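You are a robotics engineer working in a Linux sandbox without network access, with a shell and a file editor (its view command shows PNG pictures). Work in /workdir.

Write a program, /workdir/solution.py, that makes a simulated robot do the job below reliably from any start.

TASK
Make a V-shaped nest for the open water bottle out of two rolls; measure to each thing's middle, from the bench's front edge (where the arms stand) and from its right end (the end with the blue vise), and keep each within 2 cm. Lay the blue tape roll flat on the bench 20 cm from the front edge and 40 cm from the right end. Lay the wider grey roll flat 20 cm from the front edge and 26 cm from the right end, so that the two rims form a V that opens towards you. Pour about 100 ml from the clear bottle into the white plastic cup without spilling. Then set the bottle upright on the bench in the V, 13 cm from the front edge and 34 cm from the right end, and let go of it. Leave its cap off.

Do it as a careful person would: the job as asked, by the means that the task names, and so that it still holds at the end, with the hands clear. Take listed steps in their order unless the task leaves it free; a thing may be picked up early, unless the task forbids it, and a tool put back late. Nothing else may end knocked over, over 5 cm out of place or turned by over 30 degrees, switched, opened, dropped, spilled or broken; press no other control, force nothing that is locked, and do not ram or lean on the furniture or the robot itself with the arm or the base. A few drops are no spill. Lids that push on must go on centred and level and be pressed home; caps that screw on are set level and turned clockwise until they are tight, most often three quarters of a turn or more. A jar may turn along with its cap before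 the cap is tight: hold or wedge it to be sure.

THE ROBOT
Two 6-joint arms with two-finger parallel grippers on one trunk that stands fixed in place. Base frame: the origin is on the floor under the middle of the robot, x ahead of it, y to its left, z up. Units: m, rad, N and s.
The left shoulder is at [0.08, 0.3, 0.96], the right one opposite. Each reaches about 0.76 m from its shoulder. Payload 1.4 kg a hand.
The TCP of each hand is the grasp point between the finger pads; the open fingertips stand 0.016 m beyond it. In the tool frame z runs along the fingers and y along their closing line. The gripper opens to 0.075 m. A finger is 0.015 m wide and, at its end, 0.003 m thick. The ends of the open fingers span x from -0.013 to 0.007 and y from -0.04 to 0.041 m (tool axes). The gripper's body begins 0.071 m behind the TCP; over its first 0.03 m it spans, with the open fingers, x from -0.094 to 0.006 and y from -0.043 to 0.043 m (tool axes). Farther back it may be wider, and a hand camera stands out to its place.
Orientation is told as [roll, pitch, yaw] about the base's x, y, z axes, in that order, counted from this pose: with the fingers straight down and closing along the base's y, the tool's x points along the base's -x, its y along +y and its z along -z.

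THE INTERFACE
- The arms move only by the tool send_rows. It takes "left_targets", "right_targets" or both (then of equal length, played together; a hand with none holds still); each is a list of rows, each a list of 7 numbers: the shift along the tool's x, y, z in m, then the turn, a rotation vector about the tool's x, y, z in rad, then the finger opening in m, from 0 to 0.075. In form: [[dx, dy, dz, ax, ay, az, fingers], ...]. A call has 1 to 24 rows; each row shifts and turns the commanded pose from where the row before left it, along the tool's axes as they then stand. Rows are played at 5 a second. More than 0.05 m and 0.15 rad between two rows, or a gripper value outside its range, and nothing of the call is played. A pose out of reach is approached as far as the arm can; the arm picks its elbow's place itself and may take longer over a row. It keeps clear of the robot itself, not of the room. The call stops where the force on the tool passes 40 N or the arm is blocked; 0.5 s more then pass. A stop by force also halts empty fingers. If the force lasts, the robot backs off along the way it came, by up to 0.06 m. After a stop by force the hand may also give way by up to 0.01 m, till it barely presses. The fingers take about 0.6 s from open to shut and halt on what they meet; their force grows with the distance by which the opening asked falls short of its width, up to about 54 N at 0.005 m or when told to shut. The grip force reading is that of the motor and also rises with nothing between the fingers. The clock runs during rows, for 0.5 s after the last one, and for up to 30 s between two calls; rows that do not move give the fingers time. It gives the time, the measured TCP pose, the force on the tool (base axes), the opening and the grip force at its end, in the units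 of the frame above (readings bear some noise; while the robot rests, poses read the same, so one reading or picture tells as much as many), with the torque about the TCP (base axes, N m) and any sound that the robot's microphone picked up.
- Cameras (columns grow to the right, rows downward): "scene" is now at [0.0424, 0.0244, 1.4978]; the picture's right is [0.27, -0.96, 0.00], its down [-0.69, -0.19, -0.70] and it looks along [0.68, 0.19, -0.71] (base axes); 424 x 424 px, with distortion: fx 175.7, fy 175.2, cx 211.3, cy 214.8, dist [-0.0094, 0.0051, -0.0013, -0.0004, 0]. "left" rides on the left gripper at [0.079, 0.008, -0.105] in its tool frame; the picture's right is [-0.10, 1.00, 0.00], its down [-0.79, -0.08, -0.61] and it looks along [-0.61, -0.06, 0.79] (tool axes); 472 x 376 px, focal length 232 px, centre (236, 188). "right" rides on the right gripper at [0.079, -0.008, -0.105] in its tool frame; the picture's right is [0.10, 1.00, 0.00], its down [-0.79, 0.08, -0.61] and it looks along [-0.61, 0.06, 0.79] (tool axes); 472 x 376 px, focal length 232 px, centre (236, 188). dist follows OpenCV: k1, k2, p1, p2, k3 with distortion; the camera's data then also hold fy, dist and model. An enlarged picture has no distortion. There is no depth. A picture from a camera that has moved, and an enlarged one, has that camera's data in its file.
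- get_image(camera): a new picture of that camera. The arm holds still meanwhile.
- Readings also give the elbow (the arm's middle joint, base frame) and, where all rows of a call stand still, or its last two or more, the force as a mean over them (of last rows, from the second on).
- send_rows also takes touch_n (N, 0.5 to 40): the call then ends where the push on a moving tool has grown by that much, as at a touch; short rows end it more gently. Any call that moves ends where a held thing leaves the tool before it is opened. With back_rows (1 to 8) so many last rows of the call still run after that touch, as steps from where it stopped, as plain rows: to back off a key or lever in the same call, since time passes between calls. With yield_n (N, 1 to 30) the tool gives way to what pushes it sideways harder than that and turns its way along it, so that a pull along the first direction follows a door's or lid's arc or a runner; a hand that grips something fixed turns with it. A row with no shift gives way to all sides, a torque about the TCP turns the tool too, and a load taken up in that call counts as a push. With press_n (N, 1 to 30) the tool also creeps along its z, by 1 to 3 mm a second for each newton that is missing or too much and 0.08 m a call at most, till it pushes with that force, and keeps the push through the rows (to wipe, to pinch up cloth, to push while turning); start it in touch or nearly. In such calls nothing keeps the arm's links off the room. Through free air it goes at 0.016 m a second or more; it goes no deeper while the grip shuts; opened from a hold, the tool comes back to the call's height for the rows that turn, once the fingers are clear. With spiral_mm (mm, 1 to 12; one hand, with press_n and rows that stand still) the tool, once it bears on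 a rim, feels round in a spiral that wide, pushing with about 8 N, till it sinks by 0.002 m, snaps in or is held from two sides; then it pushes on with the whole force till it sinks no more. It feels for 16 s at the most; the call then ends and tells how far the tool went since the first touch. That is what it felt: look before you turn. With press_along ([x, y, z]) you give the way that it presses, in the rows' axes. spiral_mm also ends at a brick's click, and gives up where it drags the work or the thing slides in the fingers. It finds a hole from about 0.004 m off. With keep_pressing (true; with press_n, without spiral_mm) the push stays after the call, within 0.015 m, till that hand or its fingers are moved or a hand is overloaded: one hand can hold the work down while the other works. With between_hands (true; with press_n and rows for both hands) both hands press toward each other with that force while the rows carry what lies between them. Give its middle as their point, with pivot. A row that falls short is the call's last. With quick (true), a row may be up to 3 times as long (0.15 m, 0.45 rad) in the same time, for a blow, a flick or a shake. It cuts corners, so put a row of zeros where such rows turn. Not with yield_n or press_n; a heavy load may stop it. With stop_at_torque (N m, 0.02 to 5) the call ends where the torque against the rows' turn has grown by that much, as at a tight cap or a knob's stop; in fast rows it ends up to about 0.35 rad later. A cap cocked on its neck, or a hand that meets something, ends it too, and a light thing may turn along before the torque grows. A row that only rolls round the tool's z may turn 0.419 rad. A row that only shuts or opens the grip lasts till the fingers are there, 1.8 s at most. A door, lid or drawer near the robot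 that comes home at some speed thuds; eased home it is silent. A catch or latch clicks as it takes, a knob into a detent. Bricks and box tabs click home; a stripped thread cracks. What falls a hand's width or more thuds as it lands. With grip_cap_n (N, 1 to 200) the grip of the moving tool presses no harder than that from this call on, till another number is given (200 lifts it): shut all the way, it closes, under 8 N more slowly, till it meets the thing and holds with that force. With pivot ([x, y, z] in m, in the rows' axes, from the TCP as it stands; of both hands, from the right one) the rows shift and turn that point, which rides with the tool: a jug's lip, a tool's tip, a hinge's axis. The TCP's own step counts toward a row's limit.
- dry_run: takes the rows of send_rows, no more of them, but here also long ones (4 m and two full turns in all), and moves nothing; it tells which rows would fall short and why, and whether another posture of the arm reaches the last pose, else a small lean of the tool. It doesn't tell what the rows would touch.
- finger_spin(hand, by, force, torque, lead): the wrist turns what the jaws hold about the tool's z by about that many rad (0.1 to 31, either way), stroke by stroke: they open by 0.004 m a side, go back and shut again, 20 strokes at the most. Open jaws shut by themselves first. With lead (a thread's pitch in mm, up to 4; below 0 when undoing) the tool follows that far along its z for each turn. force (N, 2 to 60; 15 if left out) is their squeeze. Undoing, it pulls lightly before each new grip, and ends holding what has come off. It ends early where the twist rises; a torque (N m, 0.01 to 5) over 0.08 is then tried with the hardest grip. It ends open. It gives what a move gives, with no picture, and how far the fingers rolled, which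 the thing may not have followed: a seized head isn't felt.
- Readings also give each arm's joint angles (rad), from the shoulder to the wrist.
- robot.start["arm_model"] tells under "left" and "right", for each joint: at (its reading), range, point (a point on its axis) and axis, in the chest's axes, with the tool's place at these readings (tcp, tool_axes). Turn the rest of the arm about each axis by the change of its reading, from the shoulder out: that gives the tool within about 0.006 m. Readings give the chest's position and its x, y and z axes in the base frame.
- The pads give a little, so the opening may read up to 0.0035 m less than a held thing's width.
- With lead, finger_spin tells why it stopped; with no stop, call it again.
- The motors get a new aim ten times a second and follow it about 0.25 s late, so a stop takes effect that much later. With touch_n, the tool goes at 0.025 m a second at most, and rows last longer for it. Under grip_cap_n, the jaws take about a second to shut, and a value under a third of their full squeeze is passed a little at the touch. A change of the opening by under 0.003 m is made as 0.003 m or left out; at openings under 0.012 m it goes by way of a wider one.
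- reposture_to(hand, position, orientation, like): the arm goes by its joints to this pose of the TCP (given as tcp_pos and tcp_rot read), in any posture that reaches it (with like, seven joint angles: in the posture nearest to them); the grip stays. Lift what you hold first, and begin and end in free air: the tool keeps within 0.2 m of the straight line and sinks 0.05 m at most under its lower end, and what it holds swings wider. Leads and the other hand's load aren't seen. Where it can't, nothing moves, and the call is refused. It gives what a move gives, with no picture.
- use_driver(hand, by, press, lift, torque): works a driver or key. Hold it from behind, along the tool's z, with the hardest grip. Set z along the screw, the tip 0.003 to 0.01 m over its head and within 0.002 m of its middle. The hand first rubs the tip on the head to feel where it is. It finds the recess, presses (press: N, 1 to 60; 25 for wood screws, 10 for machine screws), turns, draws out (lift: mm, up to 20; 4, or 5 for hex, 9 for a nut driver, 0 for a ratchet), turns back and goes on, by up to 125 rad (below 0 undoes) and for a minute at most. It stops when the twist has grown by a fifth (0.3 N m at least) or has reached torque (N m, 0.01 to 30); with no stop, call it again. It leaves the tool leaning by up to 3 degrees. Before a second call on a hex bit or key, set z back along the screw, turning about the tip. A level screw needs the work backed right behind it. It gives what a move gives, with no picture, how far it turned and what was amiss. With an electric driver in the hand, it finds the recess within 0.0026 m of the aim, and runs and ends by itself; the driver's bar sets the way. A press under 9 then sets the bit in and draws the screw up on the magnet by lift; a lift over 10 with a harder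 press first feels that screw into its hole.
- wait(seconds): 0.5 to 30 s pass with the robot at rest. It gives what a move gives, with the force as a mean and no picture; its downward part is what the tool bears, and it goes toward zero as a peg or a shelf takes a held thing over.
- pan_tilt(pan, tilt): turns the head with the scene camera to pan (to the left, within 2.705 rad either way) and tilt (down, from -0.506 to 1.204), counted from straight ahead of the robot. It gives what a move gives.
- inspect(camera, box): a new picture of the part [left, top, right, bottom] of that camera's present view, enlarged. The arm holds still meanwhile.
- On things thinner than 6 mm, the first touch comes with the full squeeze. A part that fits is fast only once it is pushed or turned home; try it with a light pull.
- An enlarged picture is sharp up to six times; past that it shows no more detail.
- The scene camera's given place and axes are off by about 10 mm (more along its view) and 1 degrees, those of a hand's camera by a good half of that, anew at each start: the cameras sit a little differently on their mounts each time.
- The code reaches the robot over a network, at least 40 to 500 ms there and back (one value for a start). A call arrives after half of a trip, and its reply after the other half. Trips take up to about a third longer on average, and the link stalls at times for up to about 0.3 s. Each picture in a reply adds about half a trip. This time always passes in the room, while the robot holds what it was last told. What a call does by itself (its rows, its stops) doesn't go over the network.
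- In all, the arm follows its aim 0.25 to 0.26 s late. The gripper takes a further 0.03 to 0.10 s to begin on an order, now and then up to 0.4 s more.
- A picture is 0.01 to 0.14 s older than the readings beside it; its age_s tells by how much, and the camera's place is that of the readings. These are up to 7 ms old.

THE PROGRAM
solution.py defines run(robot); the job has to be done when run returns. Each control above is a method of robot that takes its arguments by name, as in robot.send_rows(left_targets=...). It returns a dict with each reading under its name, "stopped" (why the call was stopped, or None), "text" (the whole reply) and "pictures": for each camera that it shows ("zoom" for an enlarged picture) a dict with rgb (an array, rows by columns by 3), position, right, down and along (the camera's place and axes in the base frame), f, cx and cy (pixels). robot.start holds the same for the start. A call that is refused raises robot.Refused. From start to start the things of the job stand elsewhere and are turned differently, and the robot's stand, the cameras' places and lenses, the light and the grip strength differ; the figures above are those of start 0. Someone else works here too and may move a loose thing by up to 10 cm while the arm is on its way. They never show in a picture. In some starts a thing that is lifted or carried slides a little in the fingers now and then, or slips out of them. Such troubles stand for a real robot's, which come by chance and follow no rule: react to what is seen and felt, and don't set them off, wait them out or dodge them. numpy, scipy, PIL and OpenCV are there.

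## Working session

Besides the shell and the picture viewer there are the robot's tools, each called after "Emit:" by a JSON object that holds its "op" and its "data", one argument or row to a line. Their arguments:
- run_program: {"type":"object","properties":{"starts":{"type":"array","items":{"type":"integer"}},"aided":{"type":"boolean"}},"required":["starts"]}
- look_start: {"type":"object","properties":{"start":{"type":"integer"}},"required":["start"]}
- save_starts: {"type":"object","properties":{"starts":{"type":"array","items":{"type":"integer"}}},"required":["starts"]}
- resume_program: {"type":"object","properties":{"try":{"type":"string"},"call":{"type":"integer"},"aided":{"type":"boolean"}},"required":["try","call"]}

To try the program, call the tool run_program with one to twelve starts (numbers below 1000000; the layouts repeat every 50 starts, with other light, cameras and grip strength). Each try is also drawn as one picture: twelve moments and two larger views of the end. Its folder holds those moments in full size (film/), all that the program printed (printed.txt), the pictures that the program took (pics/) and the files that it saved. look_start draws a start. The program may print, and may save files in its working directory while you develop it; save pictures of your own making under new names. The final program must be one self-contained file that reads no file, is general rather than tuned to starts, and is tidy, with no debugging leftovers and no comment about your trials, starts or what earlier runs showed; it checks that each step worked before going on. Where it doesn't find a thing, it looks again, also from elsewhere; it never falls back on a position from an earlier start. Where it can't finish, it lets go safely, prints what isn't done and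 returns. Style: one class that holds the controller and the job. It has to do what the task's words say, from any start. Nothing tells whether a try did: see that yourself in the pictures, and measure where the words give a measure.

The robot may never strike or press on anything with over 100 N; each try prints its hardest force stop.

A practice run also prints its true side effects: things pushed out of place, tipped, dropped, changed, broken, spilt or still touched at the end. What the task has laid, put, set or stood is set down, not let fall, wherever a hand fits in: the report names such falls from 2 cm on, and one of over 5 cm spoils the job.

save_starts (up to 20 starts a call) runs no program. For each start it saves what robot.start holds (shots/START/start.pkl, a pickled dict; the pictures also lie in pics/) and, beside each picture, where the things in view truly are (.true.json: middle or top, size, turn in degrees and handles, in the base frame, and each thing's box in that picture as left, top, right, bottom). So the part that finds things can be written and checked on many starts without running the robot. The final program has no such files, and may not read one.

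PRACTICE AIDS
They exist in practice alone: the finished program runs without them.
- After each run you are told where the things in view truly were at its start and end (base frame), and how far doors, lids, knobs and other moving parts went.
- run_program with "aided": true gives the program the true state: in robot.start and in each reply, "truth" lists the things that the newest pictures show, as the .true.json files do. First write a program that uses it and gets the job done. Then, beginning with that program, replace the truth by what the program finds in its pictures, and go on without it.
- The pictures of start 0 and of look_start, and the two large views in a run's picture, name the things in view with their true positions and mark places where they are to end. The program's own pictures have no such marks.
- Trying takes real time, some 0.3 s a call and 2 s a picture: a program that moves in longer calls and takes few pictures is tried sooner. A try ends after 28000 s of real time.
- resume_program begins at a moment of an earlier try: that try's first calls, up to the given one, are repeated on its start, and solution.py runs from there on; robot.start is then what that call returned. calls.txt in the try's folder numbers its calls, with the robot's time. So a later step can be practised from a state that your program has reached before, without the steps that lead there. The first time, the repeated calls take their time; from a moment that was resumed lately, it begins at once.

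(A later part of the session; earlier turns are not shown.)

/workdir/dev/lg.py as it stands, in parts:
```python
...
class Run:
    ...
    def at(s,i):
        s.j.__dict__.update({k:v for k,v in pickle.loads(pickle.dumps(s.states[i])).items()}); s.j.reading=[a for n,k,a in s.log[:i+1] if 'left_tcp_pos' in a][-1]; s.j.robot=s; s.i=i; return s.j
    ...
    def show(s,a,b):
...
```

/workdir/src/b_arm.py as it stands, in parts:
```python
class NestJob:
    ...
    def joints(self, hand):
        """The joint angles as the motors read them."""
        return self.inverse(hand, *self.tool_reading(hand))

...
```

Emit:
{"op": "run_program", "data": {
  "starts": [225,208,200,230,240,209,211,202],
  "aided": true
}}

```text
start 225: the program ran to its end; ended at 1020 s after 590 calls; force stops 0; side effects: none; picture: runs/013_start225/film.png
truly, at the start (base frame, m): painter's tape roll middle [0.637, 0.31, 0.878], turned 1.0 degrees; main bench top top [0.55, 0.35, 0.86], turned -90.0 degrees; edge banding roll middle [0.599, -0.206, 0.871], turned 171.0 degrees; water bottle middle [0.476, 0.047, 0.966], turned -21.0 degrees; empty mixing cup middle [0.659, 0.083, 0.903], turned 24.0 degrees; main bench middle drawer middle [0.601, 0.35, 0.719], slid to 0.0 (shut 0.0, open 0.36); oak flooring sample middle [0.55, 0.52, 0.871], turned -90.0 degrees; lid middle [0.65, 0.41, 0.866], turned -90.0 degrees; moisture meter middle [0.72, -0.257, 0.874], turned -90.0 degrees; moisture meter button middle [0.72, -0.215, 0.893], slid to -0.0 (shut 0.0, open 0.004); main bench right drawer middle [0.601, -0.077, 0.719], slid to 0.0 (shut 0.0, open 0.36); oak filler block middle [0.74, 0.41, 0.88], turned -90.0 degrees
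truly, at the end (base frame, m): painter's tape roll middle [0.611, 0.049, 0.878], turned -25.0 degrees; main bench top top [0.55, 0.35, 0.86], turned -90.0 degrees; edge banding roll middle [0.625, -0.094, 0.871], turned -178.0 degrees; water bottle middle [0.542, -0.02, 0.966], turned -21.0 degrees; empty mixing cup middle [0.691, 0.101, 0.903], turned 32.0 degrees
truly, parts that move: main bench middle drawer slides from 0 (shut) to 360 (open) mm: 0 at the start, 0 to 0 on the way, 0 at the end; moisture meter button slides from 0 (shut) to 4 (open) mm: -0 at the start, -0 to -0 on the way, -0 at the end; main bench right drawer slides from 0 (shut) to 360 (open) mm: 0 at the start, 0 to 0 on the way, 0 at the end; main bench left drawer slides from 0 (shut) to 360 (open) mm: 0 at the start, 0 to 0 on the way, 0 at the end; right cleat screw slides from 0 (shut) to 20 (open) mm: 0 at the start, 0 to 0 on the way, 0 at the end; left cleat screw slides from 0 (shut) to 20 (open) mm: 0 at the start, 0 to 0 on the way, 0 at the end; light tester voltage dial turns from 0 (shut) to 60 (open) degrees: 0 at the start, 0 to 0 on the way, 0 at the end
Starting over with the cup: something is in the fingers' way at the cup.
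poured 115 {'tape': [191.0, 400.0], 'grey': [205.0, 255.0], 'cup': [274.0, 454.0], 'bottle': [122.0, 329.0]}

start 208: the program ran to its end; ended at 111 s after 63 calls; force stops 0; side effects: none; picture: runs/013_start208/film.png
truly, at the start (base frame, m): painter's tape roll middle [0.614, 0.228, 0.878], turned 91.0 degrees; main bench top top [0.55, 0.3, 0.86], turned -90.0 degrees; edge banding roll middle [0.585, -0.226, 0.871], turned 80.0 degrees; water bottle middle [0.473, 0.046, 0.966], turned 158.0 degrees; empty mixing cup middle [0.662, 0.102, 0.903], turned -63.0 degrees; oak flooring sample middle [0.55, 0.47, 0.871], turned -90.0 degrees; lid middle [0.65, 0.36, 0.866], turned -90.0 degrees; main bench middle drawer middle [0.601, 0.3, 0.719], slid to 0.0 (shut 0.0, open 0.36); main bench right drawer middle [0.601, -0.127, 0.719], slid to 0.0 (shut 0.0, open 0.36); moisture meter middle [0.72, -0.307, 0.874], turned -90.0 degrees; oak filler block middle [0.74, 0.36, 0.88], turned -90.0 degrees; right cleat screw middle [0.74, 0.52, 0.913], slid to 0.0 (shut 0.0, open 0.02); sample drawer front middle [0.55, 0.7, 0.873], turned -90.0 degrees; hanging cleat middle [0.74, 0.58, 0.879], turned -90.0 degrees
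truly, at the end (base frame, m): painter's tape roll middle [0.614, 0.228, 0.878], turned 91.0 degrees; main bench top top [0.55, 0.3, 0.86], turned -90.0 degrees; edge banding roll middle [0.585, -0.226, 0.871], turned 80.0 degrees; water bottle middle [0.486, 0.114, 0.966], turned 163.0 degrees; empty mixing cup middle [0.662, 0.102, 0.903], turned -63.0 degrees; moisture meter button middle [0.72, -0.265, 0.893], slid to -0.0 (shut 0.0, open 0.004); moisture meter middle [0.72, -0.307, 0.874], turned -90.0 degrees
truly, parts that move: main bench middle drawer slides from 0 (shut) to 360 (open) mm: 0 at the start, 0 to 0 on the way, 0 at the end; main bench right drawer slides from 0 (shut) to 360 (open) mm: 0 at the start, 0 to 0 on the way, 0 at the end; right cleat screw slides from 0 (shut) to 20 (open) mm: 0 at the start, 0 to 0 on the way, 0 at the end; moisture meter button slides from 0 (shut) to 4 (open) mm: -0 at the start, -0 to -0 on the way, -0 at the end
Starting over with the bottle: the bottle is not in the grip.
    ~~~~~~~~~~~~~~~^^
  File "solution.py", line 1080, in look_again
    self.travel(hand, posture)
    ~~~~~~~~~~~^^^^^^^^^^^^^^^
  File "solution.py", line 318, in travel
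    raise RuntimeError("the %s arm fell short of its aim" % hand)
RuntimeError: the left arm fell short of its aim

start 200: the program ran to its end; ended at 947 s after 599 calls; force stops 0; side effects: tint cup was pushed out of place; picture: runs/013_start200/film.png
truly, at the start (base frame, m): painter's tape roll middle [0.613, 0.31, 0.878], turned 90.0 degrees; edge banding roll middle [0.577, -0.136, 0.871], turned -5.0 degrees; water bottle middle [0.517, 0.118, 0.966], turned -87.0 degrees; empty mixing cup middle [0.644, 0.115, 0.903], turned -98.0 degrees; main bench middle drawer middle [0.601, 0.4, 0.719], slid to 0.0 (shut 0.0, open 0.36); oak flooring sample middle [0.55, 0.57, 0.871], turned -90.0 degrees; moisture meter middle [0.72, -0.207, 0.874], turned -90.0 degrees; oak filler block middle [0.74, 0.46, 0.88], turned -90.0 degrees; main bench right drawer middle [0.601, -0.027, 0.719], slid to 0.0 (shut 0.0, open 0.36)
truly, at the end (base frame, m): painter's tape roll middle [0.611, 0.096, 0.878], turned 71.0 degrees; main bench top top [0.55, 0.4, 0.86], turned -90.0 degrees; edge banding roll middle [0.627, -0.046, 0.871], turned 0.0 degrees; water bottle middle [0.544, 0.026, 0.966], turned -95.0 degrees; empty mixing cup middle [0.7, 0.141, 0.903], turned -101.0 degrees; moisture meter button middle [0.72, -0.165, 0.893], slid to -0.0 (shut 0.0, open 0.004); moisture meter middle [0.72, -0.207, 0.874], turned -90.0 degrees; main bench right drawer middle [0.601, -0.027, 0.719], slid to 0.0 (shut 0.0, open 0.36)
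truly, parts that move: main bench middle drawer slides from 0 (shut) to 360 (open) mm: 0 at the start, 0 to 0 on the way, 0 at the end; main bench right drawer slides from 0 (shut) to 360 (open) mm: 0 at the start, 0 to 0 on the way, 0 at the end; moisture meter button slides from 0 (shut) to 4 (open) mm: -0 at the start, -0 to -0 on the way, -0 at the end; light tester voltage dial turns from 0 (shut) to 60 (open) degrees: 0 at the start, 0 to 0 on the way, 0 at the end; light tester switch turns from -25 (shut) to 25 (open) degrees: -25 at the start, -25 to -25 on the way, -25 at the end
Starting over with the bottle: the right camera gets no view of the cup.
Starting over with the bottle: the right camera gets no view of the cup.
Starting over with the bottle: the right camera gets no view of the cup.
Starting over with the bottle: the right camera gets no view of the cup.
Starting over with the bottle: the right camera gets no view of the cup.
Starting over with the bottle: the right camera gets no view of the cup.
Starting over with the bottle: the right camera gets no view of the cup.
Starting over with the bottle: the right camera gets no view of the cup.
Starting over with the bottle: the right camera gets no view of the cup.
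    ~~~~~~~~~~~~~~~^^
  File "solution.py", line 1080, in look_again
    self.travel(hand, posture)
    ~~~~~~~~~~~^^^^^^^^^^^^^^^
  File "solution.py", line 318, in travel
    raise RuntimeError("the %s arm fell short of its aim" % hand)
RuntimeError: the left arm fell short of its aim

start 230: the program ran to its end; ended at 367 s after 202 calls; force stops 0; side effects: none; picture: runs/013_start230/film.png
truly, at the start (base frame, m): painter's tape roll middle [0.687, 0.189, 0.878], turned -79.0 degrees; main bench top top [0.6, 0.35, 0.86], turned -90.0 degrees; edge banding roll middle [0.64, -0.228, 0.871], turned 0.0 degrees; water bottle middle [0.542, 0.173, 0.966], turned 166.0 degrees; empty mixing cup middle [0.711, 0.041, 0.903], turned -99.0 degrees; oak flooring sample middle [0.6, 0.52, 0.871], turned -90.0 degrees; main bench middle drawer middle [0.651, 0.35, 0.719], slid to 0.0 (shut 0.0, open 0.36); lid middle [0.7, 0.41, 0.866], turned -90.0 degrees; moisture meter middle [0.77, -0.257, 0.874], turned -90.0 degrees; main bench right drawer middle [0.651, -0.077, 0.719], slid to 0.0 (shut 0.0, open 0.36); moisture meter button middle [0.77, -0.215, 0.893], slid to -0.0 (shut 0.0, open 0.004); oak filler block middle [0.79, 0.41, 0.88], turned -90.0 degrees
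truly, at the end (base frame, m): painter's tape roll middle [0.687, 0.189, 0.878], turned -79.0 degrees; main bench top top [0.6, 0.35, 0.86], turned -90.0 degrees; edge banding roll middle [0.64, -0.228, 0.871], turned 0.0 degrees; water bottle middle [0.542, 0.261, 0.966], turned 173.0 degrees; empty mixing cup middle [0.754, 0.048, 0.903], turned -122.0 degrees
truly, parts that move: main bench middle drawer slides from 0 (shut) to 360 (open) mm: 0 at the start, 0 to 0 on the way, 0 at the end; main bench right drawer slides from 0 (shut) to 360 (open) mm: 0 at the start, 0 to 0 on the way, 0 at the end; moisture meter button slides from 0 (shut) to 4 (open) mm: -0 at the start, -0 to -0 on the way, -0 at the end; light tester voltage dial turns from 0 (shut) to 60 (open) degrees: 0 at the start, 0 to 0 on the way, 0 at the end
Starting over with the bottle: the move was stopped: stopped in row 2 (right hand): the held thing left the tool; the commanded pose is now the measured one.
Starting over with the bottle: the move was stopped: stopped in row 2 (right hand): the held thing left the tool; the commanded pose is now the measured one.
Starting over with the cup: the move was stopped: stopped in row 4 (left hand): the held thing left the tool; the commanded pose is now the measured one.
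Traceback (most recent call last):
  File "solution.py", line 1480, in run
    try: job.work()
         ~~~~~~~~^^
  File "solution.py", line 1456, in work
    raise LookupError("no way was found to go on")
LookupError: no way was found to go on

start 240: the program ran to its end; ended at 129 s after 76 calls; force stops 0; side effects: none; picture: runs/013_start240/film.png
truly, at the start (base frame, m): painter's tape roll middle [0.67, 0.22, 0.878], turned -90.0 degrees; main bench top top [0.6, 0.3, 0.86], turned -90.0 degrees; edge banding roll middle [0.629, -0.273, 0.871], turned 7.0 degrees; water bottle middle [0.538, 0.181, 0.966], turned -6.0 degrees; empty mixing cup middle [0.665, 0.085, 0.903], turned -104.0 degrees; oak flooring sample middle [0.6, 0.47, 0.871], turned -90.0 degrees; main bench middle drawer middle [0.651, 0.3, 0.719], slid to 0.0 (shut 0.0, open 0.36); lid middle [0.7, 0.36, 0.866], turned -90.0 degrees; main bench right drawer middle [0.651, -0.127, 0.719], slid to 0.0 (shut 0.0, open 0.36); moisture meter middle [0.77, -0.307, 0.874], turned -90.0 degrees; moisture meter button middle [0.77, -0.265, 0.893], slid to -0.0 (shut 0.0, open 0.004); oak filler block middle [0.79, 0.36, 0.88], turned -90.0 degrees
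truly, at the end (base frame, m): painter's tape roll middle [0.67, 0.22, 0.878], turned -90.0 degrees; main bench top top [0.6, 0.3, 0.86], turned -90.0 degrees; edge banding roll middle [0.629, -0.273, 0.871], turned 7.0 degrees; water bottle middle [0.538, 0.181, 0.966], turned -6.0 degrees; empty mixing cup middle [0.674, 0.101, 0.903], turned -111.0 degrees
truly, parts that move: main bench middle drawer slides from 0 (shut) to 360 (open) mm: 0 at the start, 0 to 0 on the way, 0 at the end; main bench right drawer slides from 0 (shut) to 360 (open) mm: 0 at the start, 0 to 0 on the way, 0 at the end; moisture meter button slides from 0 (shut) to 4 (open) mm: -0 at the start, -0 to -0 on the way, -0 at the end
Starting over with the cup: the cup is not where it was.
Traceback (most recent call last):
  File "solution.py", line 1480, in run
    try: job.work()
         ~~~~~~~~^^
  File "solution.py", line 1456, in work
    raise LookupError("no way was found to go on")
LookupError: no way was found to go on

start 209: the program ran to its end; ended at 364 s after 184 calls; force stops 0; side effects: tint cup was pushed out of place; picture: runs/013_start209/film.png
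truly, at the start (base frame, m): painter's tape roll middle [0.67, 0.27, 0.878], turned -90.0 degrees; edge banding roll middle [0.622, -0.211, 0.871], turned -100.0 degrees; water bottle middle [0.534, 0.234, 0.966], turned 92.0 degrees; empty mixing cup middle [0.575, 0.11, 0.903], turned -82.0 degrees; oak flooring sample middle [0.6, 0.52, 0.871], turned -90.0 degrees; main bench middle drawer middle [0.651, 0.35, 0.719], slid to 0.0 (shut 0.0, open 0.36); lid middle [0.7, 0.41, 0.866], turned -90.0 degrees; main bench right drawer middle [0.651, -0.077, 0.719], slid to 0.0 (shut 0.0, open 0.36); moisture meter middle [0.77, -0.257, 0.874], turned -90.0 degrees; moisture meter button middle [0.77, -0.215, 0.893], slid to -0.0 (shut 0.0, open 0.004); oak filler block middle [0.79, 0.41, 0.88], turned -90.0 degrees
truly, at the end (base frame, m): painter's tape roll middle [0.67, 0.27, 0.878], turned -90.0 degrees; main bench top top [0.6, 0.35, 0.86], turned -90.0 degrees; edge banding roll middle [0.622, -0.211, 0.871], turned -100.0 degrees; water bottle middle [0.562, 0.382, 0.966], turned 110.0 degrees; empty mixing cup middle [0.519, -0.101, 0.903], turned -79.0 degrees; moisture meter button middle [0.77, -0.215, 0.893], slid to -0.0 (shut 0.0, open 0.004); moisture meter middle [0.77, -0.257, 0.874], turned -90.0 degrees; main bench right drawer middle [0.651, -0.077, 0.719], slid to 0.0 (shut 0.0, open 0.36)
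truly, parts that move: main bench middle drawer slides from 0 (shut) to 360 (open) mm: 0 at the start, 0 to 0 on the way, 0 at the end; main bench right drawer slides from 0 (shut) to 360 (open) mm: 0 at the start, 0 to 0 on the way, 0 at the end; moisture meter button slides from 0 (shut) to 4 (open) mm: -0 at the start, -0 to -0 on the way, -0 at the end; right cleat screw slides from 0 (shut) to 20 (open) mm: 0 at the start, 0 to 0 on the way, 0 at the end; left cleat screw slides from 0 (shut) to 20 (open) mm: 0 at the start, 0 to 0 on the way, 0 at the end; hinge plate screw slides from 0 (shut) to 14 (open) mm: 14 at the start, 14 to 14 on the way, 14 at the end
Starting over with the cup: the cup is not where it was.
    ~~~~~~~~~~~~~~~^^
  File "solution.py", line 1080, in look_again
    self.travel(hand, posture)
    ~~~~~~~~~~~^^^^^^^^^^^^^^^
  File "solution.py", line 318, in travel
    raise RuntimeError("the %s arm fell short of its aim" % hand)
RuntimeError: the left arm fell short of its aim

start 211: the program ran to its end; ended at 1225 s after 750 calls; force stops 0; side effects: none; picture: runs/013_start211/film.png
truly, at the start (base frame, m): painter's tape roll middle [0.608, 0.165, 0.878], turned 96.0 degrees; main bench top top [0.55, 0.3, 0.86], turned -90.0 degrees; edge banding roll middle [0.58, -0.3, 0.871], turned -90.0 degrees; water bottle middle [0.458, 0.018, 0.966], turned -88.0 degrees; empty mixing cup middle [0.621, 0.034, 0.903], turned 173.0 degrees; oak flooring sample middle [0.55, 0.47, 0.871], turned -90.0 degrees; lid middle [0.65, 0.36, 0.866], turned -90.0 degrees; main bench middle drawer middle [0.601, 0.3, 0.719], slid to 0.0 (shut 0.0, open 0.36); main bench right drawer middle [0.601, -0.127, 0.719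], slid to 0.0 (shut 0.0, open 0.36); moisture meter middle [0.72, -0.307, 0.874], turned -90.0 degrees; moisture meter button middle [0.72, -0.265, 0.893], slid to -0.0 (shut 0.0, open 0.004); oak filler block middle [0.74, 0.36, 0.88], turned -90.0 degrees; sample drawer front middle [0.55, 0.7, 0.873], turned -90.0 degrees; hanging cleat middle [0.74, 0.58, 0.879], turned -90.0 degrees
truly, at the end (base frame, m): painter's tape roll middle [0.621, -0.014, 0.878], turned 75.0 degrees; main bench top top [0.55, 0.3, 0.86], turned -90.0 degrees; edge banding roll middle [0.618, -0.148, 0.871], turned -75.0 degrees; water bottle middle [0.543, -0.07, 0.966], turned -89.0 degrees; empty mixing cup middle [0.624, 0.081, 0.903], turned 171.0 degrees
truly, parts that move: main bench middle drawer slides from 0 (shut) to 360 (open) mm: 0 at the start, 0 to 0 on the way, 0 at the end; main bench right drawer slides from 0 (shut) to 360 (open) mm: 0 at the start, 0 to 0 on the way, 0 at the end; moisture meter button slides from 0 (shut) to 4 (open) mm: -0 at the start, -0 to -0 on the way, -0 at the end; main bench left drawer slides from 0 (shut) to 360 (open) mm: 0 at the start, 0 to 0 on the way, 0 at the end; right cleat screw slides from 0 (shut) to 20 (open) mm: 0 at the start, 0 to 0 on the way, 0 at the end; left cleat screw slides from 0 (shut) to 20 (open) mm: 0 at the start, 0 to 0 on the way, 0 at the end
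poured 117 {'tape': [201.0, 387.0], 'grey': [198.0, 251.0], 'cup': [205.0, 482.0], 'bottle': [124.0, 329.0]}

start 202: the program ran to its end; ended at 611 s after 467 calls; force stops 0; side effects: none; picture: runs/013_start202/film.png
truly, at the start (base frame, m): painter's tape roll middle [0.57, 0.22, 0.878], turned -90.0 degrees; main bench top top [0.5, 0.3, 0.86], turned -90.0 degrees; edge banding roll middle [0.548, -0.279, 0.871], turned -84.0 degrees; water bottle middle [0.431, 0.206, 0.966], turned -113.0 degrees; empty mixing cup middle [0.564, 0.093, 0.903], turned 16.0 degrees; oak flooring sample middle [0.5, 0.47, 0.871], turned -90.0 degrees; moisture meter middle [0.67, -0.307, 0.874], turned -90.0 degrees; main bench right drawer middle [0.551, -0.127, 0.719], slid to 0.0 (shut 0.0, open 0.36); main bench middle drawer middle [0.551, 0.3, 0.719], slid to 0.0 (shut 0.0, open 0.36); lid middle [0.6, 0.36, 0.866], turned -90.0 degrees; oak filler block middle [0.69, 0.36, 0.88], turned -90.0 degrees; sample drawer front middle [0.5, 0.7, 0.873], turned -90.0 degrees
truly, at the end (base frame, m): painter's tape roll middle [0.57, -0.009, 0.878], turned -114.0 degrees; main bench top top [0.5, 0.3, 0.86], turned -90.0 degrees; edge banding roll middle [0.574, -0.148, 0.871], turned -69.0 degrees; water bottle middle [0.494, -0.072, 0.966], turned -142.0 degrees; empty mixing cup middle [0.564, 0.093, 0.903], turned 16.0 degrees
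truly, parts that move: main bench right drawer slides from 0 (shut) to 360 (open) mm: 0 at the start, 0 to 0 on the way, 0 at the end; main bench middle drawer slides from 0 (shut) to 360 (open) mm: 0 at the start, 0 to 0 on the way, 0 at the end; moisture meter button slides from 0 (shut) to 4 (open) mm: -0 at the start, -0 to -0 on the way, -0 at the end; right cleat screw slides from 0 (shut) to 20 (open) mm: 0 at the start, 0 to 0 on the way, 0 at the end; left cleat screw slides from 0 (shut) to 20 (open) mm: 0 at the start, 0 to 0 on the way, 0 at the end; hinge plate screw slides from 0 (shut) to 14 (open) mm: 14 at the start, 14 to 14 on the way, 14 at the end
poured 108 {'tape': [199.0, 390.0], 'grey': [202.0, 251.0], 'cup': [193.0, 493.0], 'bottle': [124.0, 327.0]}
```

```bash
cd /workdir; cat > dev/nt.sh <<'E'
# notes without the routine lines
grep -vE " (find|width|level|confirm|watch|station|sight) " runs/$1_start$2/notes.txt | cut -c1-${3:-170}
E
for s in 208 209 240; do echo == $s; sh dev/nt.sh 013 $s; done; python dev/lg.py 013:208 40 64 | cut -c1-200
```

```text
== 208
23 places tape=[193.3,630.2] grey=[163.6,172.7] cup=[241.9,503.1] bottle=[51.7,446.2]
23 MOVE bottle left [0.0,80.0] 0 [51.7,446.2,146.0,750.0] 0.4306
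26 post [4.2,-2.8,-1.4]
40 arrived [0.6,0.0,0.3]
53 TROUBLE the bottle is not in the grip
== 209
23 places tape=[198.5,620.7] grey=[150.5,137.4] cup=[103.7,460.4] bottle=[63.1,585.0]
23 MOVE bottle left [0.0,80.0] 0 [63.1,585.0,86.0,730.0] 0.2296
26 post [5.1,2.1,-4.6]
42 arrived [-0.7,-0.9,1.1]
67 miss [-5.8,-2.6] [-1.6,0.3] 0.008
85 places tape=[199.8,621.4] grey=[150.9,137.2] cup=[104.1,460.4] bottle=[91.7,735.1]
85 MOVE cup left [0.0,45.0] 0.038 [104.1,460.4,46.0,250.0] 0.3339
88 post [4.8,4.3,1.6]
91 TROUBLE the cup is not where it was
111 places tape=[199.6,621.2] grey=[150.9,137.3] cup=[119.6,521.3] bottle=[92.1,736.4]
111 MOVE cup left [0.0,45.0] 0.038 [119.6,521.3,46.0,250.0] 0.4534
114 post [2.7,-0.3,1.3]
135 arrived [0.1,-0.7,0.2]
165 miss [-12.0,-3.6] [0.9,-1.5] 0.008
176 miss [-1.9,1.7] [1.5,-3.0] 0.008
== 240
23 places tape=[151.8,137.0] grey=[157.6,126.2] cup=[193.4,486.7] bottle=[67.3,583.2]
23 MOVE cup left [24.0,64.0] -0.038 [193.4,486.7,190.4,510.3] 1.432
26 post [2.6,2.1,-4.1]
38 arrived [0.1,0.0,1.7]
55 TROUBLE the cup is not where it was
76 places tape=[198.5,622.0] grey=[157.8,126.3] cup=[202.6,502.7] bottle=[68.1,583.5]
40 77.3 l 4 tcp [ 44 452 102] err [0.6 0.  0.3] [ 0.   0.1 -0.1 -0.2  0.1 -0.2] w 0.0747 F [-3.1, 1.3, 1.1]  
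41 get_image left {'tape': ([0.614, 0.228, 0.878], 0), 'grey': ([0.585, -0.226, 0.871], 0), 'bottle': ([0.473, 0.046, 0.966], 0), 'cup': ([0.662, 0.102, 0.903], 0)}
42 79.9 l 6 tcp [ 44 451 101] err [ 0.6 -0.9 -0.6] [ 0.   0.2 -0.3  0.1 -0.2 -0. ] w 0.0626 F [-3.6, 2.4, 0.2]  
43 get_image left {'tape': ([0.614, 0.228, 0.878], 0), 'grey': ([0.585, -0.226, 0.871], 0), 'bottle': ([0.473, 0.046, 0.967], 0), 'cup': ([0.662, 0.102, 0.903], 0)}
44 82.1 l 6 tcp [ 42 451 109] err [-1.5 -0.2 -6.2] [-0.1  0.5  0.2  0.2 -0.1 -0.2] w 0.0626 F [-0.6, 0.8, -7.7]  
45 83.8 l 2 tcp [ 50 448 146] err [ 7.  -3.8 31.1] [ 0.  -1.4 -1.2 -2.6  0.1 -0.2] w 0.0580 F [-1.5, 0.3, -4.7]  
46 84.9 l 2 tcp [ 50 448 145] err [ 7.1 -4.  30.2] [ 0.  -1.3 -1.3 -2.5  0.  -0.1] w 0.0580 F [0.5, -0.1, 0.1]  
47 86.0 l 2 tcp [ 50 449 145] err [ 6.5 -2.4 29.9] [ 0.1 -1.2 -0.5 -3.9  0.1  0. ] w 0.0580 F [2.5, -1.4, 2.5]  
48 87.2 l 2 tcp [ 50 448 144] err [ 6.7 -3.3 29.2] [ 0.1 -0.8 -0.3 -5.  -0.1  0.1] w 0.0580 F [0.9, -0.2, 4.5]  
49 88.3 l 2 tcp [ 50 447 144] err [ 6.9 -4.2 29.4] [-0.  -0.4 -0.2 -6.  -0.   0.1] w 0.0580 F [-0.8, 0.6, 3.7]  
50 get_image left {'tape': ([0.614, 0.228, 0.878], 0), 'grey': ([0.585, -0.226, 0.871], 0), 'bottle': ([0.471, 0.049, 0.967], 0), 'cup': ([0.662, 0.102, 0.903], 0)}
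51 get_image right {'tape': ([0.614, 0.228, 0.878], 0), 'grey': ([0.585, -0.226, 0.871], 0), 'bottle': ([0.471, 0.049, 0.967], 0), 'cup': ([0.662, 0.102, 0.903], 0)}
52 90.9 l 5 tcp [ 65 470 146] err [  1.1 -17.1  31.4] [-1.  -0.   0.3 -8.2 -1.9 -1.4] w 0.0570 F [1.3, -3.1, 3.5]  
53 92.7 l 5 tcp [ 72 523 147] err [ 7.9 -7.  31.7] [-0.2  0.2  0.  -8.2 -0.6 -0.5] w 0.0570 F [2.8, -3.9, 2.0]  
54 94.6 l 6 tcp [ 75 527 148] err [2.5 3.9 1.5] [ 0.2  0.2 -0.  -0.8  0.8  1.1] w 0.0750 F [-1.3, 0.6, 0.8]  
55 95.9 l 3 tcp [ 60 537 153] err [3.6 7.4 5.8] [ 0.2 -0.3 -0.1 -0.6  1.8  1.5] w 0.0750 F [2.8, -1.6, -1.1]  
56 97.3 l 3 tcp [ 43 540 152] err [2.9 4.1 5.6] [ 0.3 -0.4 -0.4  0.1  0.7  0.7] w 0.0750 F [2.9, -1.4, -0.9]  
57 98.6 l 3 tcp [ 24 545 145] err [-0.9  2.4 -1.7] [ 0.2 -0.4  0.1  0.9 -0.1  0.6] w 0.0750 F [3.5, -0.8, -1.4]  
58 99.7 l 2 tcp [ 16 547 146] err [-0.6  2.  -0.6] [ 0.1 -0.6 -0.1  1.3  0.3 -0.2] w 0.0750 F [3.7, -0.9, -1.3]  
59 101.5 l 5 tcp [ -7 554 168] err [-0.4 -0.2 -4. ] [-0.2 -0.2 -0.8  2.8  0.4 -0.3] w 0.0750 F [3.8, -1.0, -2.5]  
60 get_image left {'tape': ([0.614, 0.228, 0.878], 0), 'grey': ([0.585, -0.226, 0.871], 0), 'bottle': ([0.486, 0.114, 0.966], 0), 'cup': ([0.662, 0.102, 0.903], 0)}
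61 get_image right {'tape': ([0.614, 0.228, 0.878], 0), 'grey': ([0.585, -0.226, 0.871], 0), 'bottle': ([0.486, 0.114, 0.966], 0), 'cup': ([0.662, 0.102, 0.903], 0)}
62 105.7 l 5 tcp [-83 604 196] err [-3.1 -3.4 17.2] [-1.9 -4.1 -3.   6.7  2.1 -0.1] w 0.0208 F [1.9, -1.6, 2.3]  
63 111.0 l 23 tcp [-155  526  348] err [ 24.2 -30.2  -3.6] [-1.5 10.6 -9.   2.9  0.1 -4.9] w 0.0000 F [1.5, -0.5, -0.3]  
```

```bash
cd /workdir && python - <<'E'
import sys; sys.path.insert(0,'dev')
from lg import *
for a in ('013:209','013:200'):
    R=Run(a); n=len(R.log); R.show(n-3,n); print(R.log[-1][2]['text'][:420]); print(R.log[-2][2]['text'][:200]); j=R.at(n-1); print(j.aim['left'],j.joints('left'),j.command['left'], R.log[-1][2]['left_joint angles'])
    print([ (i,r['text'][:150]) for i,(nm,k,r) in enumerate(R.log) if nm=='send_rows' and not r['text'].startswith(R.log[1][2]['text'][:5])][:5])
E
sh dev/nt.sh 013 230 200;  sh dev/nt.sh 013 200 | head -30
```

```text
182 358.2 l 6 tcp [  1 295 123] err [ -2.3   2.7 -14.1] [ 0.1 -3.2  9.2 -7.9 -0.1 -0.2] w 0.0396 F [5.5, -5.3, 2.3]  
183 361.9 l 13 tcp [-240  519  309] err [ -9.8  10.9 -25.4] [ 2.2 -9.8 14.7 -8.1 -1.9  0.7] w 0.0000 F [0.0, -0.2, 1.8]  
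184 363.4 l 3 tcp [-240  519  309] err [ -9.8  11.  -25.4] [ 2.3 -9.8 14.7 -8.1 -2.   0.7] w 0.0000 F [-0.9, -0.9, 1.8]  
clock: 363.4
left_tcp_pos: [0.239, 0.1697, 1.1707]
left_tcp_rot: [-0.258, -0.785, -0.25]
left_force: [-0.9, -0.9, 1.8]
left_mean force: [-0.14, -1.58, 2.27]
left_ft_torque: [-0.03, -0.04, 0.07]
left_gripper_width: 0.0
left_finger_force: 42.4
left_joint angles: [0.562, -0.501, 0.0, 1.548, 1.276, 1.538, 0.218]
left_elbow: [-0.0312, 0.357, 1.1909]
right_tcp_pos: [0.4857, -0.2335, 0.9956]
right_tcp_rot: [1.129, 0.164, -0
clock: 361.9
left_tcp_pos: [0.239, 0.1696, 1.1707]
left_tcp_rot: [-0.258, -0.785, -0.25]
left_force: [0.0, -0.2, 1.8]
left_ft_torque: [-0.05, -0.06, 0.06]
left_gripper_width: 0.0
left_finger_force: 42
[-0.6  -0.33  1.29  1.42 -0.   -0.23] [-0.561 -0.501  1.547  1.278 -0.034 -0.218] [-0.597 -0.339  1.3    1.429 -0.003 -0.226] [0.562, -0.501, 0.0, 1.548, 1.276, 1.538, 0.218]
[]
597 940.1 l 5 tcp [ 42 375 124] err [-1.3  0.2  1.5] [ 0.1  1.1  2.7 -7.5 -0.3 -0.1] w 0.0750 F [2.4, -2.1, -1.8]  
598 944.1 l 15 tcp [-70 534  94] err [ -3.8   1.1 -15.4] [ 0.6 -3.1  6.9 -6.9 -1.1  0.1] w 0.0000 F [2.1, -0.3, -0.9]  
599 947.2 l 12 tcp [-189  473  318] err [-13.5   7.2 -19.1] [-0.8 -9.1 12.5 -6.9  0.4 -0.2] w 0.0000 F [1.8, 1.3, -2.6]  
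clock: 947.2
left_tcp_pos: [0.2351, 0.1658, 1.1772]
left_tcp_rot: [-0.236, -0.794, -0.278]
left_force: [1.8, 1.3, -2.6]
left_mean force: [0.78, 2.0, -2.95]
left_ft_torque: [-0.06, -0.05, -0.05]
left_gripper_width: 0.0
left_finger_force: 10.9
left_joint angles: [0.614, -0.487, 0.0, 1.508, 1.3, 1.58, 0.234]
left_elbow: [-0.025, 0.36, 1.1928]
right_tcp_pos: [0.5402, -0.1319, 1.0212]
right_tcp_rot: [0.014, -0.616, 0.503]
clock: 944.1
left_tcp_pos: [0.3569, 0.2281, 0.9531]
left_tcp_rot: [0.028, -0.536, -0.19]
left_force: [2.1, -0.3, -0.9]
left_ft_torque: [-0.06, -0.02, -0.11]
left_gripper_width: 0.0
left_finger_force: 
[-0.6  -0.33  1.29  1.42 -0.   -0.23] [-0.614 -0.488  1.509  1.3    0.008 -0.233] [-0.603 -0.339  1.28   1.429 -0.003 -0.234] [0.614, -0.487, 0.0, 1.508, 1.3, 1.58, 0.234]
[]
23 places tape=[153.1,129.3] grey=[168.6,120.8] cup=[240.0,390.9] bottle=[71.4,524.2]
23 MOVE bottle right [0.0,80.0] 0 [71.4,524.2,66.0,610.0] 0.1585
27 post [2.4,2.6,-0.3]
39 arrived [0.3,-0.1,2.3]
44 TROUBLE the move was stopped: stopped in row 2 (right hand): the held thing left the tool; the commanded pose is now the measured one
64 places tape=[215.5,539.1] grey=[168.8,120.5] cup=[240.7,390.4] bottle=[68.3,522.1]
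64 MOVE bottle right [0.0,80.0] 0 [68.3,522.1,66.0,610.0] 0.1534
67 post [1.4,2.8,-2.6]
80 arrived [-0.6,-0.2,2.5]
85 TROUBLE the move was stopped: stopped in row 2 (right hand): the held thing left the tool; the commanded pose is now the measured one
105 places tape=[215.6,539.1] grey=[168.9,120.8] cup=[240.8,390.3] bottle=[65.2,521.0]
105 MOVE bottle right [0.0,80.0] 0 [65.2,521.0,66.0,610.0] 0.1534
108 post [1.6,1.9,-1.1]
119 arrived [-0.4,-1.0,0.0]
139 miss [-3.0,1.1] [-0.3,2.1] 0.008
157 places tape=[216.0,539.0] grey=[168.8,120.4] cup=[240.9,390.9] bottle=[71.7,612.9]
157 MOVE cup left [0.0,76.0] -0.038 [240.9,390.9,280.9,414.0] 1.812
160 post [2.7,0.3,-5.6]
172 arrived [-0.2,0.6,0.4]
182 TROUBLE the move was stopped: stopped in row 4 (left hand): the held thing left the tool; the commanded pose is now the measured one
202 places tape=[216.2,539.7] grey=[168.9,120.6] cup=[284.1,398.4] bottle=[72.0,612.8]
23 places tape=[189.4,612.7] grey=[155.0,164.0] cup=[153.8,613.1] bottle=[96.1,419.8]
23 MOVE bottle left [0.0,80.0] 0 [96.1,419.8,46.0,270.0] 0.2201
26 post [1.9,-2.9,-1.0]
40 arrived [0.9,-0.8,-0.2]
61 miss [-0.2,3.2] [0.2,-0.3] 0.008
79 places tape=[190.7,612.4] grey=[155.3,164.0] cup=[222.3,416.1] bottle=[49.3,265.7]
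79 MOVE cup left [0.0,58.0] -0.038 [222.3,416.1,279.3,445.2] 0.6926
82 post [4.5,-3.1,-5.1]
97 arrived [0.5,-0.1,1.3]
118 miss [-9.7,2.6] [4.7,-0.6] 0.002946
129 miss [1.9,-1.7] [1.4,0.1] 0.002946
147 places tape=[190.4,612.6] grey=[155.4,164.2] cup=[279.0,442.3] bottle=[49.3,266.0]
147 MOVE tape left [0.0,42.0] -0.045 [190.4,612.6,186.7,398.1] 0.3821
150 post [5.0,-4.9,-6.9]
161 arrived [-0.5,0.7,0.6]
188 miss [4.5,1.0] [-0.5,1.2] 0.002946
199 miss [-0.2,0.2] [0.7,0.6] 0.002946
217 places tape=[189.0,398.1] grey=[155.3,164.0] cup=[279.3,443.0] bottle=[49.1,265.8]
217 MOVE grey right [0.0,40.0] -0.048 [155.3,164.0,203.9,256.4] 0.9302
220 post [1.4,1.1,-0.4]
236 arrived [0.5,0.4,0.4]
259 miss [-3.3,2.8] [1.2,1.2] 0.002946
270 miss [1.0,-0.0] [-0.6,0.7] 0.002946
288 places tape=[188.8,397.9] grey=[204.6,254.6] cup=[279.8,442.6] bottle=[49.1,265.7]
288 POUR left [0.0,80.0] 1 True
288 TROUBLE the right camera gets no view of the cup
302 places tape=[188.9,397.7] grey=[204.5,254.7] cup=[279.2,442.7] bottle=[49.1,265.7]
302 POUR left [0.0,80.0] 1 True
302 TROUBLE the right camera gets no view of the cup
316 places tape=[188.8,397.7] grey=[204.5,254.7] cup=[279.3,442.8] bottle=[49.4,265.5]
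```

```bash
cd /workdir && python dev/lg.py 013:209 160 182 | grep -v "get_image\|inspect" | cut -c1-130; python dev/lg.py 013:200 578 597 | grep -v "get_image\|inspect" | cut -c1-130;  sh dev/nt.sh 013 200 | tail -6; grep -h "^23 find" runs/013_start2{00,30,40}/notes.txt
```

```text
160 329.1 l 2 tcp [ 54 287  85] err [-0.5 -0.3  1.2] [-0.1 -0.3  0.3 -0.2  0.2  0.1] w 0.0056 F [-2.7, 1.8, -0.5]  
161 330.3 l 2 tcp [ 52 288  85] err [-2.2  1.3  1.1] [-0.1 -0.1 -0.3  1.   0.2  0.2] w 0.0056 F [-10.0, 10.6, -2.8]  
162 332.0 l 4 tcp [ 52 288  85] err [-1.6  1.2 10. ] [-0.1 -0.1 -2.3  2.8  0.2  0.2] w 0.0056 F [-0.4, 0.0, 2.8]  
163 333.6 l 4 tcp [ 55 286  84] err [ 0.9 -1.5 12.1] [-0.1 -0.2 -2.1  1.6  0.1  0.2] w 0.0056 F [3.7, -2.9, 3.8]  
166 336.5 l 4 tcp [ 51 290  86] err [-2.9  2.4  1. ] [-0.1 -0.1 -0.5  1.5  0.1  0.1] w 0.0056 F [-2.7, 2.8, -2.4]  
167 337.9 l 3 tcp [ 45 284  86] err [2.1 1.6 1.8] [ 0.2  0.4 -1.2  0.9  0.1  0.5] w 0.0056 F [4.0, -4.1, 2.5]  
168 339.2 l 2 tcp [ 43 284  86] err [0.6 1.2 2. ] [ 0.  -0.2 -0.   0.1  0.4  0.1] w 0.0056 F [7.3, -6.8, 3.5]  
169 340.4 l 2 tcp [ 43 283  85] err [0.5 0.5 1.6] [ 0.  -0.1 -0.1  0.1  0.3 -0.1] w 0.0056 F [4.0, -3.5, 2.0]  
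170 341.7 l 2 tcp [ 43 283  85] err [ 0.1 -0.1  1.1] [ 0.1 -0.2  0.2 -0.2 -0.2  0.1] w 0.0056 F [0.3, -0.8, 0.1]  
171 342.9 l 2 tcp [ 42 282  85] err [-0.1 -0.3  1.1] [ 0.  -0.2  0.2 -0.1 -0.2  0.1] w 0.0056 F [-0.9, 0.4, -0.4]  
172 344.3 l 2 tcp [ 42 282  85] err [-0.2 -0.4  1.1] [ 0.  -0.2  0.2 -0.1 -0.2  0. ] w 0.0056 F [3.9, -3.6, 2.3]  
173 346.0 l 4 tcp [ 43 281  84] err [ 0.7 -2.1  8.9] [-0.  -0.5 -0.6  0.2 -0.2 -0.1] w 0.0056 F [-0.6, -0.2, 2.1]  
174 347.6 l 4 tcp [ 44 280  83] err [ 1.5 -3.  11.5] [-0.  -0.9 -0.3 -0.4 -0.2 -0. ] w 0.0056 F [3.6, -3.8, 5.6]  
177 350.6 l 6 tcp [ 45 280  84] err [ 2.6 -2.8 12.6] [ 0.  -0.9 -0.5 -0.5 -0.1 -0.1] w 0.0396 F [-3.0, 1.8, -1.5]  
178 352.0 l 3 tcp [ 38 284  77] err [ -4.3   0.8 -10.8] [-0.2 -2.7  8.  -6.8 -0.1 -0.2] w 0.0396 F [3.0, -2.6, -0.7]  
179 353.4 l 3 tcp [ 40 283  92] err [ -2.1   0.7 -10.8] [-0.1 -2.8  8.2 -7.1 -0.1 -0.2] w 0.0396 F [-4.7, 4.2, -1.2]  
180 354.9 l 3 tcp [ 40 285 104] err [ -2.7   2.3 -14.5] [ 0.  -3.4  9.8 -7.5 -0.2 -0.1] w 0.0396 F [-4.5, 4.4, -2.6]  
181 356.2 l 2 tcp [ 40 286 111] err [ -3.    2.9 -15.8] [ 0.  -4.  11.1 -8.3 -0.1 -0.1] w 0.0396 F [-4.3, 4.3, -2.2]  
182 358.2 l 6 tcp [  1 295 123] err [ -2.3   2.7 -14.1] [ 0.1 -3.2  9.2 -7.9 -0.1 -0.2] w 0.0396 F [5.5, -5.3, 2.3]  
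578 916.1 l 2 tcp [114 335 108] err [-0.4  0.7 -2. ] [ 0.1  0.1  0.2 -0.2 -0.1  0.1] w 0.0630 F [1.6, -0.5, -4.2]  
579 917.2 l 2 tcp [114 335 108] err [-0.8  0.4 -1.9] [ 0.1  0.   0.2  0.1 -0.2  0.1] w 0.0630 F [0.0, -1.2, -5.5]  
580 918.7 l 4 tcp [115 334 111] err [ 0.4 -0.3 10.8] [ 0.  -1.1 -0.3  0.4 -0.1 -0. ] w 0.0630 F [1.2, 0.6, -0.7]  
581 920.3 l 4 tcp [111 336 100] err [-3.6  1.5  2.2] [-0.  -1.2  0.5  1.3 -0.  -0.1] w 0.0630 F [-1.9, 0.5, 1.9]  
584 923.1 l 4 tcp [115 333 121] err [ 0.6 -1.1 10.6] [-0.1 -1.  -0.5  0.6  0.1 -0.2] w 0.0630 F [0.8, 0.1, -2.0]  
585 924.5 l 3 tcp [116 331 124] err [-1.  -1.1 14.2] [-0.2 -1.5  0.  -0.1  0.1 -0.1] w 0.0630 F [-1.5, 1.6, -0.9]  
586 925.6 l 2 tcp [117 332 112] err [ 0.  -0.   2.2] [ 0.  -0.2  0.1 -0.3  0.  -0.1] w 0.0630 F [-0.6, 0.2, -0.7]  
587 926.7 l 2 tcp [116 332 110] err [-0.3 -0.6  0.5] [-0.1 -0.   0.  -0.1 -0.  -0.1] w 0.0630 F [-1.2, 0.6, -0.7]  
588 928.3 l 4 tcp [117 332 101] err [ 0.4 -0.5  0.2] [-0.   0.  -0.3  0.3  0.1 -0.1] w 0.0630 F [-1.8, 1.2, 0.3]  
589 929.8 l 4 tcp [117 332  99] err [ 0.2 -0.6  1.5] [-0.  -0.2 -0.4  0.9  0.  -0.1] w 0.0630 F [-3.5, 2.6, 4.8]  
592 933.3 l 6 tcp [117 332 100] err [ 0.6 -0.7  2.7] [-0.  -0.3 -0.5  1.  -0.  -0.1] w 0.0750 F [-0.6, 0.1, -0.5]  
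593 934.6 l 3 tcp [ 98 342  83] err [ -3.5   1.1 -14.8] [-0.1  2.1  2.3 -5.1  0.2 -0.1] w 0.0750 F [3.2, -2.6, -2.4]  
594 935.9 l 3 tcp [ 87 350 102] err [0.  0.6 3.9] [ 0.1  0.6  1.7 -5.2 -0.1 -0.1] w 0.0750 F [3.7, -1.9, -0.4]  
595 937.3 l 3 tcp [ 72 357 105] err [ 0.4 -1.1  7.3] [-0.   0.5  1.4 -5.4 -0.2 -0.1] w 0.0750 F [3.5, -1.8, -1.0]  
596 938.4 l 2 tcp [ 66 361 109] err [ 1.5 -1.5 11. ] [ 0.   0.3  1.1 -5.3 -0.2 -0.1] w 0.0750 F [2.8, -1.7, -0.7]  
597 940.1 l 5 tcp [ 42 375 124] err [-1.3  0.2  1.5] [ 0.1  1.1  2.7 -7.5 -0.3 -0.1] w 0.0750 F [2.4, -2.1, -1.8]  
520 post [1.9,-3.9,-1.2]
551 miss [-4.7,3.6] [0.2,0.1] 0.003
561 miss [5.8,-4.1] [-4.5,3.0] 0.003
572 miss [-3.5,1.8] [0.3,1.0] 0.003
583 miss [3.8,-3.0] [-3.6,1.5] 0.003
591 miss [-1.7,0.7] [0.2,-0.6] 0.003
23 find tape 12 0.7094 [185.0,606.0]
23 find grey 12 0.7896 [153.0,161.0]
23 find cup 12 0.316 [150.0,606.0]
23 find bottle 12 0.5832 [96.0,413.0]
23 find tape 12 0.4788 [153.0,126.0]
23 find grey 12 0.7393 [162.0,121.0]
23 find cup 12 0.5247 [232.0,387.0]
23 find bottle 12 0.6548 [71.0,517.0]
23 find tape 12 0.501 [142.0,133.0]
23 find grey 12 0.7826 [149.0,126.0]
23 find cup 12 0.5822 [190.0,478.0]
23 find bottle 12 0.6495 [65.0,573.0]
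```

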